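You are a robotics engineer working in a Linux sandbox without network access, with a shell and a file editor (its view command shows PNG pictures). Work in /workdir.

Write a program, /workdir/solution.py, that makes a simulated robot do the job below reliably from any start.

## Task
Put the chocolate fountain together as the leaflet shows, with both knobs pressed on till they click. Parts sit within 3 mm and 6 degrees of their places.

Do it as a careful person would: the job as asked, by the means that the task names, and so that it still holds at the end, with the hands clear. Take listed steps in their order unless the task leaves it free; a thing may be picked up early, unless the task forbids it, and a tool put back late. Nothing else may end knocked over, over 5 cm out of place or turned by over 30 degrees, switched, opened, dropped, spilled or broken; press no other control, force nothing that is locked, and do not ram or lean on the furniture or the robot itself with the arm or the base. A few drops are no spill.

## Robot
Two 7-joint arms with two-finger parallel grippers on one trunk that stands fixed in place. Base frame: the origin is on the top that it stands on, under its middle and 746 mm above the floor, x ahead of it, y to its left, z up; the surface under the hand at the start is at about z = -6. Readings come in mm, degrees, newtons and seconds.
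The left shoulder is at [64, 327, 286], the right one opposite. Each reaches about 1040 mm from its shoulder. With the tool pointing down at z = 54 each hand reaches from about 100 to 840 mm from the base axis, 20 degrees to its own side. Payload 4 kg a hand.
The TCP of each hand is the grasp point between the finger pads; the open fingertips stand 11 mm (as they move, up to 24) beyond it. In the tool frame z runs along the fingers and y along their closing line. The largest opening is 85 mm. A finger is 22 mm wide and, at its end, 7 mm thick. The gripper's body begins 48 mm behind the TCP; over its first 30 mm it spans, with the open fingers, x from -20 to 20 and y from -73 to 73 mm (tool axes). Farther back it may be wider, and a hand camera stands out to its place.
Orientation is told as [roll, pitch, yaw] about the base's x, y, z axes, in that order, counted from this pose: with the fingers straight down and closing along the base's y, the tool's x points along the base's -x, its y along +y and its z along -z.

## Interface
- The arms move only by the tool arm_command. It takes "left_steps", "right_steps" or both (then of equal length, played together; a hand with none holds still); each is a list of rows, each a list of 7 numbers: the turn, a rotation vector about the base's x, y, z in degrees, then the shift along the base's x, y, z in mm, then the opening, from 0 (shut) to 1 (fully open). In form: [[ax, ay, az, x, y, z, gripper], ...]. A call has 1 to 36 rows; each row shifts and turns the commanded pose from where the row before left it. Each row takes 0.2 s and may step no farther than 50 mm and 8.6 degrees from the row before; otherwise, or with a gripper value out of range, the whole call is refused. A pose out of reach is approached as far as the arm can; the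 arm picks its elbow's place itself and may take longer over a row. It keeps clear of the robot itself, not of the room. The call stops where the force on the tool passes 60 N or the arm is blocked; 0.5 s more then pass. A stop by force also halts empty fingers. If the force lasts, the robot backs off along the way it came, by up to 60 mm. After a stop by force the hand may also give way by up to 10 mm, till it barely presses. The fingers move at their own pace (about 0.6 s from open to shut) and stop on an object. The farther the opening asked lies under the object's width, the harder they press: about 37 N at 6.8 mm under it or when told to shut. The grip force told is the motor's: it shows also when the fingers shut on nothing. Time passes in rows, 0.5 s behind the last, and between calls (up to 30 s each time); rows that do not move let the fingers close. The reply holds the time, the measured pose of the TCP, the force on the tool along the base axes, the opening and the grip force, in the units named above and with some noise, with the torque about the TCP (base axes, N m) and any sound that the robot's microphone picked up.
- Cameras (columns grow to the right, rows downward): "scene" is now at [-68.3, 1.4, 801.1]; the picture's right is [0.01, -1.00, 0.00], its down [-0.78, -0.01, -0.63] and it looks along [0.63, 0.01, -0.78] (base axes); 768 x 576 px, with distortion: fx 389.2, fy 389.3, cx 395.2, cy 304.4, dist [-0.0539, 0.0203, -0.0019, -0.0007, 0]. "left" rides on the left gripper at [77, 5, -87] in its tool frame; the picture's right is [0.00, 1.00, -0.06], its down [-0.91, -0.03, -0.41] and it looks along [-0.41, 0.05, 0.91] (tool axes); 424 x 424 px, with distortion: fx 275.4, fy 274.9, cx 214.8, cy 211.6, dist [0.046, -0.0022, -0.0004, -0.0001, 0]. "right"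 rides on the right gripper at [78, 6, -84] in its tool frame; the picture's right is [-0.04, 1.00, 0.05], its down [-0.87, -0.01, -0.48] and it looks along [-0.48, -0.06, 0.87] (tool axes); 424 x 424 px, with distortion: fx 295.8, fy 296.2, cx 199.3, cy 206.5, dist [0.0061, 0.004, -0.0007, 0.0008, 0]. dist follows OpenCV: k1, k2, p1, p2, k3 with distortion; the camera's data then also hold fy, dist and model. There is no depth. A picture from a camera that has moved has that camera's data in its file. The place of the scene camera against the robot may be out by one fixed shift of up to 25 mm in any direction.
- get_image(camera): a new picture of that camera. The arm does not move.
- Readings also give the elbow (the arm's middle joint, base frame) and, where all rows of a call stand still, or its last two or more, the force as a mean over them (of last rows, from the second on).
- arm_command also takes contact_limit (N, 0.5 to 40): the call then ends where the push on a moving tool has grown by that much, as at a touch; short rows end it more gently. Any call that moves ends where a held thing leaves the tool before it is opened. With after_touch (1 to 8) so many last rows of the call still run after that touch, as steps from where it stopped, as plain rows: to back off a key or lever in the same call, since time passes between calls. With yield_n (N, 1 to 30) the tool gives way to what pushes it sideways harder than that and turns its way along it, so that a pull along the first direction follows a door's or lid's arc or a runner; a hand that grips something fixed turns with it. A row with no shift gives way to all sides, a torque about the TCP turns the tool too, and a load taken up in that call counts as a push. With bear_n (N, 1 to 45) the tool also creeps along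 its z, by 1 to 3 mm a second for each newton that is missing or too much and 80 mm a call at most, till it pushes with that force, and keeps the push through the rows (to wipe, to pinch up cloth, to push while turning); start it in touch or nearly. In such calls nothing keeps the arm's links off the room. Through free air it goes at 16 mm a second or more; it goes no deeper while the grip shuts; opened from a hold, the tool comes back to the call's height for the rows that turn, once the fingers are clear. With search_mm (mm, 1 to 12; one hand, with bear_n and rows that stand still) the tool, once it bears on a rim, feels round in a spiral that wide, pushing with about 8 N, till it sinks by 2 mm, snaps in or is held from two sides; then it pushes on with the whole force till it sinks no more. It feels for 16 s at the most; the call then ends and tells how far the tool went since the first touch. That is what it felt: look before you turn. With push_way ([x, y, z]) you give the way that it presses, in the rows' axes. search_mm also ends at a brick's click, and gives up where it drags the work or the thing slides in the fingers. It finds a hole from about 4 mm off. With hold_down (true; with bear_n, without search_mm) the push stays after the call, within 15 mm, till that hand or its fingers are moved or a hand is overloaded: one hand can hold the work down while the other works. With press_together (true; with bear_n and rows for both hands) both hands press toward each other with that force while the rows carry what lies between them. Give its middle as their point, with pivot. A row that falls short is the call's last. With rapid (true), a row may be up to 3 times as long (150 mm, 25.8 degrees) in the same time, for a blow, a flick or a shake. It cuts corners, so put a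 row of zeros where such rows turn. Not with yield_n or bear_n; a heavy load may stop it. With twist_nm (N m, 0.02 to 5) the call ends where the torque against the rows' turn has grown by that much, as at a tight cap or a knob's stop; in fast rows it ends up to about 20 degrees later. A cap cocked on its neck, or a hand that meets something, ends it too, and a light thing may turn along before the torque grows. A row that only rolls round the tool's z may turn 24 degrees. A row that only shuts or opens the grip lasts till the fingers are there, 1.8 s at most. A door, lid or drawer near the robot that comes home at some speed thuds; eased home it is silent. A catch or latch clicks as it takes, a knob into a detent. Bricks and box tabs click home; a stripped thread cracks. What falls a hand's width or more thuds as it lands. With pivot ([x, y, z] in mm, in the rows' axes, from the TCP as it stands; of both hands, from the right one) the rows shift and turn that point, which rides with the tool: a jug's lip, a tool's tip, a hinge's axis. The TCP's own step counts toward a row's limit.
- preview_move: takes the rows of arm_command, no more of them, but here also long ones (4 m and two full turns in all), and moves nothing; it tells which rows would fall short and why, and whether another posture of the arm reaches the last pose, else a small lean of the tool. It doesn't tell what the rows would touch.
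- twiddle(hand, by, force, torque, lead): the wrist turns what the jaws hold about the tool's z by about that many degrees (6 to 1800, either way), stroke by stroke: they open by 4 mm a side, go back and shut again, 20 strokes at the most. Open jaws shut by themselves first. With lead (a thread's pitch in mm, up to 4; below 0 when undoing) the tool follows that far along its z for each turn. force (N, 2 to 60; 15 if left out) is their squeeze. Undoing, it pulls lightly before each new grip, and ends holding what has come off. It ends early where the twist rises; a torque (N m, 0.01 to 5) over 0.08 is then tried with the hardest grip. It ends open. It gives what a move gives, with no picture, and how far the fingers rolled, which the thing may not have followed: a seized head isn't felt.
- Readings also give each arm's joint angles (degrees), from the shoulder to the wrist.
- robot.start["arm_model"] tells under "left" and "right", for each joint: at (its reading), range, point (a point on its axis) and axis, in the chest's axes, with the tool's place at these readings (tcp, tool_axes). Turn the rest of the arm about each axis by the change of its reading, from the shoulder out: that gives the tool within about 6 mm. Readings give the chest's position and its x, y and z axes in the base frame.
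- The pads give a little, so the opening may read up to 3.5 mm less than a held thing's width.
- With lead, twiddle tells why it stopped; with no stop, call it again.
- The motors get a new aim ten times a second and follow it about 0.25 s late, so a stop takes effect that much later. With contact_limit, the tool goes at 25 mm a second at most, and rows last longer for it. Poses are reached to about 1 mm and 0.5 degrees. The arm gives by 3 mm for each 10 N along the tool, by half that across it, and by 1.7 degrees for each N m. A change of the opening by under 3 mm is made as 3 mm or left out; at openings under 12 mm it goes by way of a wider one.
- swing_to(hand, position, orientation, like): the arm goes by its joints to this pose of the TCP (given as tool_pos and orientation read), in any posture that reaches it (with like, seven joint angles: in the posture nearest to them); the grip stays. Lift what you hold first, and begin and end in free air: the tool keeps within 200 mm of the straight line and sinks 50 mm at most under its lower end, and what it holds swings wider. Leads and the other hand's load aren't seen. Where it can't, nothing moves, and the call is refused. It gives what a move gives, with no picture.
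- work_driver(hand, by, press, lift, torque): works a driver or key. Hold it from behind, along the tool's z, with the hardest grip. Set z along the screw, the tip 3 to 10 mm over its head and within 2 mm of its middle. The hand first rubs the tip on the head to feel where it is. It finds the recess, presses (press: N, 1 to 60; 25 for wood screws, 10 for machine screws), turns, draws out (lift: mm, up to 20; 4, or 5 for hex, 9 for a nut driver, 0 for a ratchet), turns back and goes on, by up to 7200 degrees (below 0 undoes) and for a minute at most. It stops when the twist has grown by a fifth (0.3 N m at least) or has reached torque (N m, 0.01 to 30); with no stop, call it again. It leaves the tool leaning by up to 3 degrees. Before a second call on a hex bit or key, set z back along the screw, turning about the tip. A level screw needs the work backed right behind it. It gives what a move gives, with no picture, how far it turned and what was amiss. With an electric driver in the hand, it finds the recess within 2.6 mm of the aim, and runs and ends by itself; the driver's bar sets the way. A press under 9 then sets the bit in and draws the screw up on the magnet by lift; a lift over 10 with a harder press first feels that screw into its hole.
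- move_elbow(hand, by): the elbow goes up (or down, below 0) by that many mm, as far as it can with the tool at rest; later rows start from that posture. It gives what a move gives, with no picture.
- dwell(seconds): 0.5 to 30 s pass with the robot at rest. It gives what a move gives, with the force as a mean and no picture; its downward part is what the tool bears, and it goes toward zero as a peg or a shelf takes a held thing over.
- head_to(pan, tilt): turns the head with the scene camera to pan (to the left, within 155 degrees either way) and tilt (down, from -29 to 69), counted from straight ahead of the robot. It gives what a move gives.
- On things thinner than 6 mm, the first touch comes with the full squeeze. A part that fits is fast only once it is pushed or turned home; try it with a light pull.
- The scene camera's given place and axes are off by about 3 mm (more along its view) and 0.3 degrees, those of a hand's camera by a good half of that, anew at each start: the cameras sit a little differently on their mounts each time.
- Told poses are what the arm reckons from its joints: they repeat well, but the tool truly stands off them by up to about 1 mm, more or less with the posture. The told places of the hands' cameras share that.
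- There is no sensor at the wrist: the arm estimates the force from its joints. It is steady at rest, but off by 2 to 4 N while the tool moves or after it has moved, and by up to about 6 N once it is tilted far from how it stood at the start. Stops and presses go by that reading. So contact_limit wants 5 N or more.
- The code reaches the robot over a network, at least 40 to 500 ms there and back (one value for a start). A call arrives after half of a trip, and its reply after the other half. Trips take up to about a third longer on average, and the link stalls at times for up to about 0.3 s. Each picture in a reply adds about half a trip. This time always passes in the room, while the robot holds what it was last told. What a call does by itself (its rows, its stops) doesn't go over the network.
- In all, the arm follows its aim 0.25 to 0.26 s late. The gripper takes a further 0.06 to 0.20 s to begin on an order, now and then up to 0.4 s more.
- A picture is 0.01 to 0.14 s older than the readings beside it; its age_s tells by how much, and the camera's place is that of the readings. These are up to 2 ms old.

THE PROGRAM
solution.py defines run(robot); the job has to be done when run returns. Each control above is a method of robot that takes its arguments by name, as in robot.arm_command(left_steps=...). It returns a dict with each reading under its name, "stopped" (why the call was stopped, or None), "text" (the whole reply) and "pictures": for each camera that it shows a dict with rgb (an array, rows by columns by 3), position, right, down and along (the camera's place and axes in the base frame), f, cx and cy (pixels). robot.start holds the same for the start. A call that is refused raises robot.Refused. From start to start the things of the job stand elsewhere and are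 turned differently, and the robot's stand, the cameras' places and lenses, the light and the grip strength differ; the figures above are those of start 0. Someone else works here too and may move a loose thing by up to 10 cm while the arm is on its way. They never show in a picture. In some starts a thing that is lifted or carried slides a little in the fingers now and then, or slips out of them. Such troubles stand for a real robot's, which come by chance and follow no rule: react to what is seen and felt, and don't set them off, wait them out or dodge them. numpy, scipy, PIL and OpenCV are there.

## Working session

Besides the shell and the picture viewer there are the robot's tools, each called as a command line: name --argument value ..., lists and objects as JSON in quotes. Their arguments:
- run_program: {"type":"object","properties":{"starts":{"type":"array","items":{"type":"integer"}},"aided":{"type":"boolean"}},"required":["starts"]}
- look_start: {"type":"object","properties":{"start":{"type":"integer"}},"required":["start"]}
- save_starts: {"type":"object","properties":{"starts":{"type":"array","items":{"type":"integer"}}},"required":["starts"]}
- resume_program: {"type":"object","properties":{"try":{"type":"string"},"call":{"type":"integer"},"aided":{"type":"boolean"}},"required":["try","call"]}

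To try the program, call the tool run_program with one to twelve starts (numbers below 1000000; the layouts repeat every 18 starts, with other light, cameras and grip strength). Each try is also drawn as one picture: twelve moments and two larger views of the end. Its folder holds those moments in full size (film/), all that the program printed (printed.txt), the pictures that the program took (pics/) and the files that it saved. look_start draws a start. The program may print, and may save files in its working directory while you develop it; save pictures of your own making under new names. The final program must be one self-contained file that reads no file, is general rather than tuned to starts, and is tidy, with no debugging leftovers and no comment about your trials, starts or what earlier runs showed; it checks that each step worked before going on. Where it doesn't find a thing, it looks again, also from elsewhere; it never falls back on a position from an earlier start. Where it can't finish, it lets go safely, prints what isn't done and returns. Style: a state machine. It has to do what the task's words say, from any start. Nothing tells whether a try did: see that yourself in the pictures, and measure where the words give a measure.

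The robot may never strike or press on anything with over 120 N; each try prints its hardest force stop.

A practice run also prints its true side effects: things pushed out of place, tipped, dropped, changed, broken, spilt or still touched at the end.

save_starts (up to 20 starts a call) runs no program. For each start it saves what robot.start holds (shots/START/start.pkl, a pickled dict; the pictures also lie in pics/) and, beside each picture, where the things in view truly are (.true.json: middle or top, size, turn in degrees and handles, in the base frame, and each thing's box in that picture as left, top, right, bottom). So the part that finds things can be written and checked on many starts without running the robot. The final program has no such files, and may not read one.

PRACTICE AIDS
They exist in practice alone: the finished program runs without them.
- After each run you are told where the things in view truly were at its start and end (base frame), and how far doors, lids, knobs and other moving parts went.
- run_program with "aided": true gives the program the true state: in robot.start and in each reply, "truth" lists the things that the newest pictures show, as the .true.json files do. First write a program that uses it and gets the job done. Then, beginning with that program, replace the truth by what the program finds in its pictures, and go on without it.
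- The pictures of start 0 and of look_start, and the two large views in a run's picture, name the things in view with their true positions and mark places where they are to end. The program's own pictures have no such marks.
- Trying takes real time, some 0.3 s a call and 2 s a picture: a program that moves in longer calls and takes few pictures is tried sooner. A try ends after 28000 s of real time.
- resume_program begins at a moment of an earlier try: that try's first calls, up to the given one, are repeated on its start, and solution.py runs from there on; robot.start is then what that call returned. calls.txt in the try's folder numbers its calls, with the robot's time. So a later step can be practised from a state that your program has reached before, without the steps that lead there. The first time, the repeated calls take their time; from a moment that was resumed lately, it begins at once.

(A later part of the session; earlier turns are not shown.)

```bash
cd /workdir && ls && wc -l src/*.py dev/*.py && cat src/a_head.py src/b_geom.py src/c_model.py
```

```text
dev
pics
runs
shots
solution.py
src
start0
tab.py
   13 src/a_head.py
  247 src/b_geom.py
  121 src/c_model.py
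  173 src/d_view.py
   94 src/e_find.py
  157 src/e_zbench.py
  248 src/f_arm.py
  146 src/g_plan.py
  229 src/h_job.py
   36 dev/collect.py
   41 dev/debug.py
    8 dev/exp.py
   44 dev/kin0.py
   11 dev/lib.py
   24 dev/mini.py
   32 dev/offline.py
   81 dev/prof.py
   32 dev/rec.py
   26 dev/rect.py
   13 dev/sheet.py
 1776 total
"""Puts the chocolate fountain together, step by step as its leaflet shows.

Lengths are in mm, angles in degrees and forces in N, all in the robot's base frame.
"""
import collections
import functools
import itertools

import cv2
import numpy as np
from scipy.spatial import ConvexHull
from scipy.spatial.transform import Rotation

# ------------------------------------------------------------------ geometry

UP = np.array([0.0, 0.0, 1.0])


def unit(v):
    v = np.asarray(v, float)
    return v / np.maximum(norm(v), 1e-12)[..., None]


def norm(v):
    return np.sqrt(np.einsum("...i,...i", v, v))


def turn(rotvec):
    """Rotation matrix of a rotation vector in degrees."""
    return Rotation.from_rotvec(np.array(rotvec, float), degrees=True).as_matrix()


def rotvec_of(matrix):
    return Rotation.from_matrix(matrix).as_rotvec(degrees=True)


def angle_between(a, b):
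    return np.degrees(np.arccos(np.clip(np.sum(unit(a) * unit(b), axis=-1), -1, 1)))


def turn_onto(a, b):
    """The smallest rotation that takes direction a to direction b."""
    axis = np.cross(a, b)
    if norm(axis) < 1e-9:
        axis = np.cross(a, [0.6, 0.8, 0.0])
    return turn(unit(axis) * angle_between(a, b))


def heading(degrees):
    return np.array([np.cos(np.radians(degrees)), np.sin(np.radians(degrees)), 0.0])


def bearing(v):
    return float(np.degrees(np.arctan2(v[1], v[0])))


class Pose:
    """A rigid placement: rotation R, then shift p."""

    def __init__(self, p=(0, 0, 0), R=None):
        self.p = np.array(p, float)
        self.R = np.eye(3) if R is None else R

    def __matmul__(self, other):
        return Pose(self.R @ other.p + self.p, self.R @ other.R)

    def __call__(self, points):
        return np.asarray(points, float) @ self.R.T + self.p

    def local(self, points):
        return (np.asarray(points, float) - self.p) @ self.R

    def inverse(self):
        return Pose(-self.p @ self.R, self.R.T)

    def moved(self, shift):
        return Pose(self.p + shift, self.R)

    def turned(self, R, about):
        return Pose(R @ (self.p - about) + about, R @ self.R)

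    @property
    def axis(self):
        return self.R[:, 2]


class Revolved:
    """A solid of revolution about z, from its counter-clockwise (radius, height) profile."""

    def __init__(self, profile, scale=1.0):
        self.a = np.array(profile, float) * scale
        self.along = np.roll(self.a, -1, axis=0) - self.a
        self.length = norm(self.along)
        self.normal = self.along[:, ::-1] * [1, -1] / self.length[:, None]
        self.real = self.a[:, 0] + self.along[:, 0] / 2 > 0
        self.sharp = np.sum(self.normal * np.roll(self.normal, 1, axis=0), axis=1) < 0.88
        self.radius, self.height = self.a.max(axis=0)
        self.middle = UP * (self.height + self.a[:, 1].min()) / 2
        self.reach = norm(self.a - [0, self.middle[2]]).max()

    def filled(self):
        """The solid with its hollows filled."""
        corners = np.concatenate([self.a, [(0, self.a[:, 1].min()), (0, self.height)]])
        return Revolved(corners[ConvexHull(corners).vertices])

    def distance(self, points):
        """Signed distance of the points from the solid."""
        q = np.stack([norm(points[:, :2]), points[:, 2]], axis=1)[:, None] - self.a[self.real]
        along = self.along[self.real]
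        t = np.clip(np.sum(q * along, axis=2) / self.length[self.real] ** 2, 0, 1)
        nearest = norm(q - t[..., None] * along).min(axis=1)
        spans = (q[..., 1] >= 0) != (q[..., 1] >= along[:, 1])
        outward = (q[..., 1] * along[:, 0] - q[..., 0] * along[:, 1]) * along[:, 1] > 0
        return np.where(np.sum(spans & outward, axis=1) % 2, -nearest, nearest)

    def hides(self, points, eye):
        """Which of the points the solid hides from the eye."""
        ray = unit(eye - points)
        a, along, (nr, nz) = self.a[self.real], self.along[self.real], self.normal[self.real].T
        k = nr * a[:, 0] + nz * (a[:, 1] - points[:, 2:])
        m = nz * ray[:, 2:]
        qa = nr ** 2 * np.sum(ray[:, :2] ** 2, axis=1)[:, None] - m ** 2
        qb = nr ** 2 * np.sum(ray[:, :2] * points[:, :2], axis=1)[:, None] + k * m
        qc = nr ** 2 * np.sum(points[:, :2] ** 2, axis=1)[:, None] - k ** 2
        disc = qb ** 2 - qa * qc
        hidden = np.zeros(len(points), bool)
        for root in (np.sqrt(np.abs(disc)), -np.sqrt(np.abs(disc))):
            t = (root - qb) / np.where(np.abs(qa) < 1e-9, 1e-9, qa)
            hit = points[:, None] + t[..., None] * ray[:, None]
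            r, z = norm(hit[..., :2]) - a[:, 0], hit[..., 2] - a[:, 1]
            share = (r * along[:, 0] + z * along[:, 1]) / self.length[self.real] ** 2
            on_face = (np.abs(r * nr + z * nz) < 1e-2) & (share > 0) & (share < 1)
            hidden |= np.any((disc > -1e-6) & (t > 0.3) & (t < norm(eye - points)[:, None]) & on_face, axis=1)
        return hidden

    def outline(self, eye, spacing):
        """Points and tangents of the rims and silhouettes that show from the eye."""
        rims = np.flatnonzero(self.a[:, 0] > 0)
        counts = np.maximum(10, 2 * np.pi * self.a[rims, 0] / spacing).astype(int)
        index = np.repeat(rims, counts)
        phi = np.concatenate([np.arange(n) * 2 * np.pi / n for n in counts])
        c, s, (r, z) = np.cos(phi), np.sin(phi), self.a[index].T
        sight = np.stack([eye[0] * c + eye[1] * s - r, eye[2] - z], axis=1)
        faces = [np.sum(sight * self.normal[i], axis=1) > 0 for i in (index, index - 1)]
        keep = (faces[0] != faces[1]) | (self.sharp[index] & faces[0])
        points = [np.stack([r * c, r * s, z], axis=1)[keep]]
        tangents = [np.stack([-s, c, 0 * c], axis=1)[keep]]

        walls = np.flatnonzero(self.real & (self.normal[:, 0] > 0.05) & (self.length > spacing))
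        if len(walls):
            counts = (self.length[walls] / spacing).astype(int)
            index = np.repeat(walls, counts)
            share = np.concatenate([(np.arange(n) + 0.5) / n for n in counts])
            r, z = (self.a[index] + share[:, None] * self.along[index]).T
            nr, nz = self.normal[index].T
            cosine = (nr * r + nz * (z - eye[2])) / (nr * max(norm(eye[:2]), 1e-6))
            keep = np.abs(cosine) < 1
            for side in (1, -1):
                phi = np.arctan2(eye[1], eye[0]) + side * np.arccos(np.clip(cosine, -1, 1))
                c, s = np.cos(phi), np.sin(phi)
                points.append(np.stack([r * c, r * s, z], axis=1)[keep])
                tangents.append(np.stack([-nz * c, -nz * s, nr], axis=1)[keep])
        points, tangents = np.concatenate(points), np.concatenate(tangents)
        seen = ~self.hides(points, eye)
        return points[seen], tangents[seen]

    @functools.lru_cache(maxsize=None)
    def skin(self, spacing):
        """Points spread over the outward faces."""
        rings = [self.a[i] + self.along[i] * t
                 for i in np.flatnonzero(self.real & (self.normal[:, 0] > -0.05))
                 for t in np.arange(0, 1, min(1.0, spacing / self.length[i]))]
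        return np.array([[r * np.cos(phi), r * np.sin(phi), z] for r, z in rings
                         for phi in np.linspace(0, 2 * np.pi, int(2 * np.pi * r / spacing) + 1, endpoint=False)])


class Block:
    """A box between two corners."""

    def __init__(self, low, high, scale=1.0):
        self.low, self.high = np.minimum(low, high) * scale, np.maximum(low, high) * scale
        self.middle = (self.low + self.high) / 2
        self.reach = norm(self.high - self.middle)

    def distance(self, points):
        beyond = np.abs(points - self.middle) - (self.high - self.middle)
        return norm(np.maximum(beyond, 0)) + np.minimum(beyond.max(axis=-1), 0)

    def hides(self, points, eye):
        ray = eye - points + 1e-9
        first, second = (self.low - points) / ray, (self.high - points) / ray
        enter, leave = np.minimum(first, second).max(axis=1), np.maximum(first, second).min(axis=1)
        return (enter < leave) & (leave > 0.004) & (enter < 1)

    def outline(self, eye, spacing):
        corners = np.array(list(itertools.product(*zip(self.low, self.high))))
        edges = [pair for pair in itertools.combinations(corners, 2) if np.sum(pair[0] != pair[1]) == 1]
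        points, tangents = Wire(edges).outline(eye, spacing)
        seen = ~self.hides(points, eye)
        return points[seen], tangents[seen]


class Wire:
    """Edges given as polylines."""

    def __init__(self, lines, scale=1.0):
        lines = [np.array(line, float) * scale for line in lines]
        self.start = np.concatenate([line[:-1] for line in lines])
        self.step = np.concatenate([np.diff(line, axis=0) for line in lines])
        self.middle = self.start.mean(axis=0)
        self.reach = norm(self.start - self.middle).max()

    def outline(self, eye, spacing):
        ends = np.cumsum(norm(self.step))
        at = np.arange(spacing / 2, ends[-1], spacing)
        i = np.searchsorted(ends, at)
        tangents = unit(self.step[i])
        return self.start[i] + self.step[i] - tangents * (ends[i] - at)[:, None], tangents


class Body:
    """A shape at a pose."""

    def __init__(self, shape, pose):
        self.shape, self.pose = shape, pose

    @property
    def middle(self):
        return self.pose(self.shape.middle)

    def distance(self, points, cap=40.0):
        """Signed distances of the points, exact below the cap."""
        result = np.maximum(norm(points - self.middle) - self.shape.reach, cap)
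        near = result <= cap
        if near.any():
            result[near] = self.shape.distance(self.pose.local(points[near]))
        return result

    def hides(self, points, eye):
        ray, offset = unit(points - eye), self.middle - eye
        hidden = offset @ offset - (ray @ offset) ** 2 < self.shape.reach ** 2
        if hidden.any():
            hidden[hidden] = self.shape.hides(self.pose.local(points[hidden]), self.pose.local(eye))
        return hidden


def as_balls(points, radius=0.0):
    return np.concatenate([points, np.full(points.shape[:-1] + (1,), radius)], axis=-1)


def gaps(balls, bodies):
    """For each set of balls, its least distance from the bodies."""
    flat = balls.reshape(-1, 4)
    least = np.full(len(flat), 60.0)
    for body in bodies:
        least = np.minimum(least, body.distance(flat[:, :3], flat[:, 3] + 40) - flat[:, 3])
    return least.reshape(balls.shape[:-1]).min(axis=-1)


# ------------------------------------------------------------------- shapes
# Shapes at full size; their common scale is measured at every start. The fountain's frame has its
# origin under the bowl's middle, with y toward the knob panel.

BOWL = [(0, 0), (83.2, 0), (77.6, 51.8), (68, 52), (68, 56.5), (103.1, 85.5), (99.9, 88.2), (66.1, 59.8),
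        (15.5, 59.8), (15.5, 75), (4, 75), (4, 91), (0, 91)]
PANEL = ((-65, 50, 0), (65, 180, 40))
DISCS = [(-30, 140, 40.2), (30, 140, 40.2)]
DISC_RADIUS = 17.6
SHAFT = [(0, 0), (2.6, 0), (2.6, 10.3), (0, 10.3)]
BOARD = ((-130, -410, -14), (170, 430, 0))


def circle(centre, radius):
    return [np.add(centre, radius * heading(a)) for a in range(0, 361, 10)]


def tier_profile(radius, knee):
    return [(radius - 2, 0), (radius, 0), knee, (23, 23.4), (23, 38), (15.7, 38), (15.7, 20), (21, 20),
            (knee[0] - 2, knee[1] - 2)]


class Auger(Revolved):
    """Its envelope is what may be touched; hub, shaft and coil are what is seen."""

    ENVELOPE = [(0, 0), (10.3, 0), (10.3, 153), (5.2, 153), (5.2, 158), (0, 158)]
    CORE = [(0, 0), (10.3, 0), (10.3, 18.5), (5.1, 18.5), (5.1, 158), (0, 158)]
    COIL_SPAN, COIL_RADIUS, PITCH, WIRE = (25, 153), 7.5, 14.5, 2.9

    def __init__(self, scale):
        super().__init__(self.ENVELOPE, scale)
        self.core = Revolved(self.CORE, scale)
        z = np.arange(*self.COIL_SPAN, self.PITCH / 16)
        phi = 2 * np.pi * z / self.PITCH
        self.coil = np.stack([self.COIL_RADIUS * np.cos(phi), self.COIL_RADIUS * np.sin(phi), z], axis=1) * scale
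        self.wire = self.WIRE * scale

    def outline(self, eye, spacing):
        points, tangents = self.core.outline(eye, spacing)
        stride = max(1, int(round(spacing / 2.5)))
        coil, way = self.coil[::stride], unit(np.gradient(self.coil, axis=0))[::stride]
        side = self.wire * unit(np.cross(way, eye - coil))
        points, tangents = np.concatenate([points, coil + side, coil - side]), np.concatenate([tangents, way, way])
        offset = self.coil - points[:, None]
        ahead = np.einsum("ijk,ik->ij", offset, unit(eye - points))
        behind_coil = (ahead > self.wire) & (np.sum(offset ** 2, axis=2) - ahead ** 2 < 0.9 * self.wire ** 2)
        seen = ~behind_coil.any(axis=1) & ~self.core.hides(points, eye)
        return points[seen], tangents[seen]


def part_shapes(scale):
    knob = [(0, 0), (13.1, 0), (13.1, 16), (12.7, 17.1), (11.8, 17.8), (0, 17.9)]
    profiles = {
        "large tier": tier_profile(68, (54.9, 13)),
        "medium tier": tier_profile(54, (44.2, 14)),
        "small tier": tier_profile(40, (34.5, 15)),
        "tube": [(17, 0), (20.5, 0), (20.5, 36), (15.2, 36), (15.2, 62), (11.7, 62), (11.7, 11), (17, 11)],
        "crown": [(16.3, 0), (20.2, 0), (20.2, 15), (27, 26.5), (23.7, 26.6), (16.3, 15)],
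        "seal ring": [(16, 0), (23, 0), (23, 6.5), (16, 6.5)],
        "heat knob": knob,
        "motor knob": knob,
    }
    return {**{kind: Revolved(profile, scale) for kind, profile in profiles.items()}, "auger": Auger(scale)}


# Bounds on a part's colour against the board's: logarithms of red over green, and of green over blue.
TINTS = {"seal ring": ((0.18, -1), (9, 9)), "heat knob": ((0.18, -1), (9, 9)),
         "motor knob": ((-9, -9), (0.02, -0.04)), "crown": ((-9, 0.15), (0.4, 9))}
STEEL_TINT = ((-9, -9), (0.18, 0.4))
LEAST_MARK = {"auger": 0.27, "seal ring": 0.3, "heat knob": 0.38, "tube": 0.38, "large tier": 0.5, "medium tier": 0.47}

# The leaflet's stand, from the middle of its foot plate, with x the way it faces.
LEAFLET_EDGES = [[(-58.5, -217, 273), (-58.5, 217, 273)],
                 [(30, -218, 2), (-100, -218, 2), (-100, 218, 2), (30, 218, 2)]]


def leaflet_bodies(pose, scale):
    sheet = pose @ Pose(np.array([99, 0, 0]) * scale, turn([0, -30, 0]))
    return [Body(Block((-4, -222, 0), (3, 222, 319), scale), sheet),
            Body(Block((-110, -150, 0), (0, 150, 270), scale), sheet),
            Body(Block((-100, -218, 0), (99, 218, 3), scale), pose)]


def tip_reach(width):
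    """How far the fingertips stand beyond the TCP at an opening."""
    return np.sqrt(57.5 ** 2 - (width / 2 - 5.5) ** 2) - 33


def finger_blocks(width, grow=0.0):
    """Pads, finger backs and knuckles in the tool frame."""
    y, z = width / 2, tip_reach(width)
    spans = [((-11, y, z - 38), (11, y + 7, z)), ((-11, y + 5, z - 44), (11, y + 14, z - 6)),
             ((-19, y + 3, z - 60), (19, y + 33, z - 38))]
    return [Block((np.array(low) - grow) * [1, side, 1], (np.array(high) + grow) * [1, side, 1])
            for low, high in spans for side in (1, -1)]


def fill_with_balls(block, radius):
    """Rows of x, y, z and radius for balls that fill a block."""
    radius = min(radius, (block.high - block.low).min() / 2)
    spans = [np.linspace(low + radius, high - radius, int(np.ceil((high - low - 2 * radius) / (1.6 * radius) - 1e-6)) + 1)
             for low, high in zip(block.low, block.high)]
    return [(*centre, radius) for centre in itertools.product(*spans)]


@functools.lru_cache(maxsize=None)
def hand_balls(width):
    """The gripper with its cameras and the wrist as balls in the tool frame."""
    fixed = [Block((-20, -35, -95), (20, 35, -48)), Block((-19, -72, -92), (19, 72, -52)),
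             Block((-56, -20, -122), (-30, 20, -75)), Block((62, -22, -120), (104, 22, -76)),
             Block((36, -14, -128), (70, 14, -100)), Block((34, -47, -163), (90, 47, -135))]
    balls = [ball for block in finger_blocks(width) + fixed for ball in fill_with_balls(block, 13)]
    balls += [(0, 0, z, 42) for z in (-120, -150)] + [(0, 0, z, 47) for z in range(-190, -320, -40)]
    return np.array(balls)


def tool_axes(azimuth, tilt):
    """The tool leaning from straight down toward an azimuth, with its camera on the upper side."""
    return turn(UP * azimuth) @ turn([0, -tilt, 0]) @ np.diag([1.0, -1.0, -1.0])
```

```bash
cd /workdir && cat src/d_view.py src/e_find.py
```

```text
# -------------------------------------------------------------------- seeing

def camera_pose(picture):
    axes = np.array([picture["right"], picture["down"], picture["along"]], float).T
    return Pose(picture["position"], Rotation.from_matrix(axes).as_matrix())


class View:
    """One picture, undistorted, with its camera's pose and its edges."""

    BINS = 12

    def __init__(self, picture, name, mounts, blockers=()):
        self.name, self.mounts, self.blockers = name, mounts, list(blockers)
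        self.told, self.shift = camera_pose(picture), np.zeros(3)
        self.f = np.array([picture["f"], picture.get("fy", picture["f"])], float)
        self.c = np.array([picture["cx"], picture["cy"]], float)
        lens = np.array([[self.f[0], 0, self.c[0]], [0, self.f[1], self.c[1]], [0, 0, 1]])
        rgb = np.asarray(picture["rgb"], np.float32)
        self.size = np.array(rgb.shape[1::-1])
        maps = cv2.initUndistortRectifyMap(lens, np.array(picture.get("dist", np.zeros(5)), float), None, lens,
                                           rgb.shape[1::-1], cv2.CV_32FC1)
        self.valid = (maps[0] > 2) & (maps[0] < self.size[0] - 3) & (maps[1] > 2) & (maps[1] < self.size[1] - 3)
        self.valid[[0, -1]] = self.valid[:, [0, -1]] = False
        self.rgb = cv2.GaussianBlur(cv2.remap(rgb, *maps, cv2.INTER_CUBIC, borderMode=cv2.BORDER_REPLICATE), (0, 0), 0.8)
        tone = np.sqrt(np.maximum(self.rgb, 0) + 25)
        grey = tone.mean(axis=2, keepdims=True)
        tone = grey + 1.8 * (tone - grey)
        gx, gy = (cv2.Scharr(tone, -1, *order, scale=1 / 32) for order in ((1, 0), (0, 1)))
        self.tensor = np.stack([np.sum(a * b, axis=2) for a, b in ((gx, gx), (gx, gy), (gy, gy))], axis=2)
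        self.faint = max(7 * float(np.median(self.tensor[..., 0] + self.tensor[..., 2])), 0.012)
        self.spread = {}

    @property
    def camera(self):
        return (self.told @ self.mounts[self.name]).moved(self.shift)

    def pixels(self, points, camera=None):
        local = (camera or self.camera).local(points)
        return local[..., :2] / np.maximum(local[..., 2:], 1.0) * self.f + self.c

    def cells(self, pixels):
        at = np.clip(np.rint(pixels), 0, self.size - 1).astype(int)
        return at[..., 1], at[..., 0]

    def shows(self, points, others=()):
        seen = self.valid[self.cells(self.pixels(points))]
        eye = self.camera.p
        for body in itertools.chain(self.blockers, others):
            seen &= ~body.hides(points, eye)
        return seen

    def tints(self, points, others):
        """For the points in sight, the logarithms of red over green and of green over blue."""
        colours = self.rgb[self.cells(self.pixels(points[self.shows(points, others)]))]
        return -np.diff(np.log(np.maximum(colours, 0) + 6), axis=1)

    def brightness(self, points):
        return np.log(np.maximum(self.rgb[self.cells(self.pixels(points))], 0) + 10).mean(axis=-1)

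    def striking(self):
        """Where the picture differs from its wider surroundings."""
        small = cv2.resize(np.uint8(self.rgb.clip(0, 255)), None, fx=0.25, fy=0.25, interpolation=cv2.INTER_AREA)
        surroundings = cv2.resize(cv2.medianBlur(small, 25), tuple(self.size))
        difference = norm(np.log((np.maximum(self.rgb, 0) + 20) / (surroundings + 20.0)))
        return cv2.dilate(np.uint8(difference > 0.25), np.ones((13, 13))) > 0

    def trace(self, body, others=(), step=2.5):
        """The body's visible outline: its points in the body's frame, their pixels and normals, the share in sight."""
        camera = self.camera
        spacing = step * norm(body.middle - camera.p) / self.f[0]
        local, tangents = body.shape.outline(body.pose.local(camera.p), spacing)
        seen = self.shows(body.pose(local), others)
        local, tangents = local[seen], tangents[seen]
        pixels = self.pixels(body.pose(local), camera)
        way = unit(self.pixels(body.pose(local + 0.1 * tangents), camera) - pixels)
        return local, pixels, way[:, ::-1] * [1, -1], float(seen.mean()) if len(seen) else 0.0

    def across(self, pixels, normals, offsets):
        """Squared contrast across and along the outline, at offsets from it."""
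        at = (pixels[:, None] + offsets[:, None] * normals[:, None]).astype(np.float32)
        xx, xy, yy = np.moveaxis(cv2.remap(self.tensor, at, None, cv2.INTER_CUBIC), 2, 0)
        nx, ny = normals[:, :1], normals[:, 1:]
        square = np.maximum(xx * nx * nx + 2 * xy * nx * ny + yy * ny * ny, 1e-9)
        return square, np.maximum(xx + yy - square, 0)

    def edges_near(self, pixels, normals, reach):
        """For each outline point the offset of the likeliest edge along its normal, and that edge's quality."""
        offsets = np.arange(-reach - 0.75, reach + 1, 0.75)
        square, stray = self.across(pixels, normals, offsets)
        quality = (square / (square + 8 * stray + self.faint))[:, 1:-1]
        level = np.log(square)
        left, mid, right = level[:, :-2], level[:, 1:-1], level[:, 2:]
        quality = quality * ((mid >= left) & (mid > right))
        where = offsets[1:-1] + 0.375 * (right - left) / np.maximum(2 * mid - left - right, 1e-6) * (quality > 0)
        best = np.argmax(quality * square[:, 1:-1] ** 0.15 * np.exp(-(where / reach) ** 2), axis=1)
        rows = np.arange(len(best))
        return where[rows, best], quality[rows, best]

    def response(self, slack):
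        """Edge quality for each direction, spread over some pixels."""
        if slack not in self.spread:
            xx, xy, yy = np.moveaxis(self.tensor, 2, 0)
            total = xx + yy
            crest = total >= 0.9 * cv2.GaussianBlur(total, (0, 0), 1.3)
            kernel = cv2.getStructuringElement(cv2.MORPH_ELLIPSE, (2 * slack + 1,) * 2)
            layers = []
            for nx, ny, _ in map(heading, np.arange(self.BINS) * 180 / self.BINS):
                square = xx * nx * nx + 2 * xy * nx * ny + yy * ny * ny
                quality = crest * square / (square + 8 * (total - square) + self.faint)
                layers.append(cv2.blur(cv2.dilate(np.uint8(255 * np.clip(quality, 0, 1)), kernel), (3, 3)))
            self.spread[slack] = np.array(layers) * self.valid
        return self.spread[slack]


def support(views, body, others=()):
    """How much of the body's visible outline lies on edges, and how many whole outlines' worth is in sight."""
    total, sight = 0.0, 1e-9
    for view in views:
        _, pixels, normals, share = view.trace(body, others)
        if len(pixels) >= 8:
            where, quality = view.edges_near(pixels, normals, 2.25)
            total += share * np.mean(quality * np.exp(-(where / 1.7) ** 2))
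            sight += share
    return total / sight, sight


def gleam(kind, tube, views, others):
    """The share of a lying tube's length along which it shows the bright streak of polished steel."""
    if kind != "tube" or abs(tube.pose.axis[2]) > 0.6:
        return 0.0
    along = np.linspace(0.06, 0.94, 9)
    centres = tube.pose(along[:, None] * tube.shape.height * UP)
    radii = tube.shape.radius * np.where(along < 0.58, 1, 0.74)
    found = [[False]]
    for view in views:
        side = unit(np.cross(tube.pose.axis, view.camera.p - tube.middle))
        light = view.brightness(centres + np.linspace(-0.9, 0.9, 9)[:, None, None] * radii[:, None] * side)
        found.append((light.max(axis=0) > light[[0, -1]].max(axis=0) + 0.25)[view.shows(centres, others)])
    return np.concatenate(found).mean()


def fit(views, bodies_at, spread, others=(), reaches=(4.5, 3, 3, 1.5, 1.5), camera_at=None, start=None):
    """The parameters, each expected within its spread of zero, whose bodies lie best on the pictures' edges."""
    spread = np.asarray(spread, float)
    x = np.zeros(len(spread)) if start is None else np.array(start, float)
    camera_at = camera_at or (lambda view, _: view.camera)
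    nudges = np.diag(spread * 1e-3)
    for reach in reaches:
        bodies = bodies_at(x)
        nudged = [bodies_at(x + nudge) for nudge in nudges]
        lhs, rhs = np.eye(len(x)), -x / spread
        for view in views:
            camera = camera_at(view, x)
            cameras = [camera_at(view, x + nudge) for nudge in nudges]
            for i, body in enumerate(bodies):
                rest = [b for b in bodies if b is not body and not isinstance(b.shape, Wire)]
                local, _, normals, _ = view.trace(body, [*others, *rest])
                if len(local) < 5:
                    continue
                pixels = view.pixels(body.pose(local), camera)
                where, quality = view.edges_near(pixels, normals, reach)
                moved = [view.pixels(b[i].pose(local * b[i].shape.reach / body.shape.reach), c)
                         for b, c in zip(nudged, cameras)]
                slopes = 1e3 * np.sum((np.array(moved) - pixels) * normals, axis=2).T
                weight = quality ** 2 / (1 + (2.5 * where / reach) ** 2) / max(1.0, reach / 1.5) ** 2
                lhs += slopes.T @ (slopes * weight[:, None])
                rhs += slopes.T @ (weight * where)
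        x = x + np.linalg.solve(lhs, rhs) * spread
    return x


def sweep(views, shape, ways, middles, others=()):
    """How well the shape matches the pictures, for each way it may be turned and each place of its middle."""
    total, weight, best = np.zeros((3, len(ways), len(middles)))
    tiles = np.floor(middles[:, 0] / 110) * 1000 + np.floor(middles[:, 1] / 110)
    for view in views:
        camera = view.camera
        seen = view.shows(middles, others)
        for tile, (i, axes) in itertools.product(np.unique(tiles[seen]), enumerate(ways)):
            index = np.flatnonzero(seen & (tiles == tile))
            pose = centred(shape, middles[index].mean(axis=0), axes).pose
            local, tangents = shape.outline(pose.local(camera.p), 5.0)
            pick = np.linspace(0, len(local) - 1, min(len(local), 70)).astype(int)
            local, tangents = local[pick], tangents[pick]
            way = view.pixels(pose(local + 0.1 * tangents), camera) - view.pixels(pose(local), camera)
            bins = np.rint(np.arctan2(-way[:, 0], way[:, 1]) / np.pi * View.BINS).astype(int) % View.BINS
            offsets = (local - shape.middle) @ axes.T @ camera.R
            at = np.float32(camera.local(middles[index]))[:, None] + np.float32(offsets)
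            rows, columns = view.cells(at[..., :2] / at[..., 2:] * np.float32(view.f) + np.float32(view.c))
            slack = int(np.clip(round(1.8 * view.f[0] / at[..., 2].mean()), 1, 4))
            marks = view.response(slack)[bins, rows, columns].mean(axis=1) / 255
            total[i, index] += marks
            weight[i, index] += view.valid[rows, columns].mean(axis=1)
            best[i, index] = np.maximum(best[i, index], marks)
    return 0.7 * total / (weight + 0.3) + 0.3 * best


def centred(shape, middle, axes):
    return Body(shape, Pose(middle - axes @ shape.middle, axes))


def peaks(scores, places, count, apart):
    """Indices of the best places, some way apart."""
    scores, found = scores.copy(), []
    while len(found) < count and scores.max(initial=0) > 0:
        found.append(int(scores.argmax()))
        scores[norm(places[:, :2] - places[found[-1], :2]) < apart] = 0
    return found


def grid(xs, ys, step, z=0.0):
    x, y = np.meshgrid(np.arange(*xs, step), np.arange(*ys, step))
    return np.stack([x.ravel(), y.ravel(), np.full(x.size, z)], axis=1)


def fountain_bodies(pose, scale):
    """Bowl, knob shafts and coloured discs of the fountain's base."""
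    return [Body(Revolved(BOWL, scale), pose),
            *(Body(Revolved(SHAFT, scale), pose @ Pose(np.array(disc) * scale)) for disc in DISCS),
            Body(Wire([circle(disc, DISC_RADIUS) for disc in DISCS], scale), pose)]


def panel_outline(scale):
    (x, _, _), (_, y, z) = PANEL
    return Wire([[(x, 90, z), (x, y, z), (-x, y, z), (-x, 90, z)], *(circle(disc, DISC_RADIUS) for disc in DISCS)], scale)


def find_fountain(views, places, yaws):
    """Pose and scale of the fountain's base, or None."""
    found = []
    for scale in (0.9, 0.93, 0.96, 0.99, 1.02):
        bowl, panel = Revolved(BOWL, scale), panel_outline(scale)
        for i in peaks(sweep(views, bowl, [np.eye(3)], places + bowl.middle)[0], places, 2, 30):
            place = places[i] + fit(views, lambda x: [Body(bowl, Pose(places[i] + x))], (5, 5, 4), reaches=(4.5, 3, 1.5))
            standing = Body(bowl, Pose(place))
            mark = support(views, standing)[0]
            if mark > 0.2:
                panel_mark, yaw = max((support(views, Body(panel, Pose(place, turn(UP * yaw))), [standing])[0], yaw)
                                      for yaw in yaws)
                found.append((mark + panel_mark, yaw, scale, place))
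    if not found:
        return None
    _, yaw, scale, place = max(found, key=lambda entry: entry[0])
    return Pose(place, turn(UP * yaw)), scale


def find_leaflet(view, fountain, table_z):
    """The bodies of the leaflet's stand, which is beside the board on the robot's side; None if it does not show."""
    places = fountain(grid((-400, -170), (-220, 240), 5)) * [1, 1, 0] + UP * table_z
    found = []
    for yaw, scale in itertools.product(range(-24, 25, 2), (0.9, 0.93, 0.96, 0.99, 1.02)):
        axes = turn(UP * yaw) @ fountain.R
        edges = Wire(LEAFLET_EDGES, scale)
        scores = sweep([view], edges, [axes], places + axes @ edges.middle)[0]
        found.append((scores.max(), scale, Pose(places[scores.argmax()], axes)))
    fitted = []
    for _, scale, pose in sorted(found, key=lambda entry: -entry[0])[:6]:
        def stand(x):
            return [Body(Wire(LEAFLET_EDGES, scale + x[3]), Pose(pose.p + [x[0], x[1], 0], turn(UP * x[2]) @ pose.R))]
        x = fit([view], stand, (6, 6, 2, 0.02))
        fitted.append((support([view], stand(x)[0])[0], stand(x)[0].pose, scale + x[3]))
    mark, pose, scale = max(fitted, key=lambda entry: entry[0])
    return leaflet_bodies(pose, scale) if mark > 0.45 else None
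```

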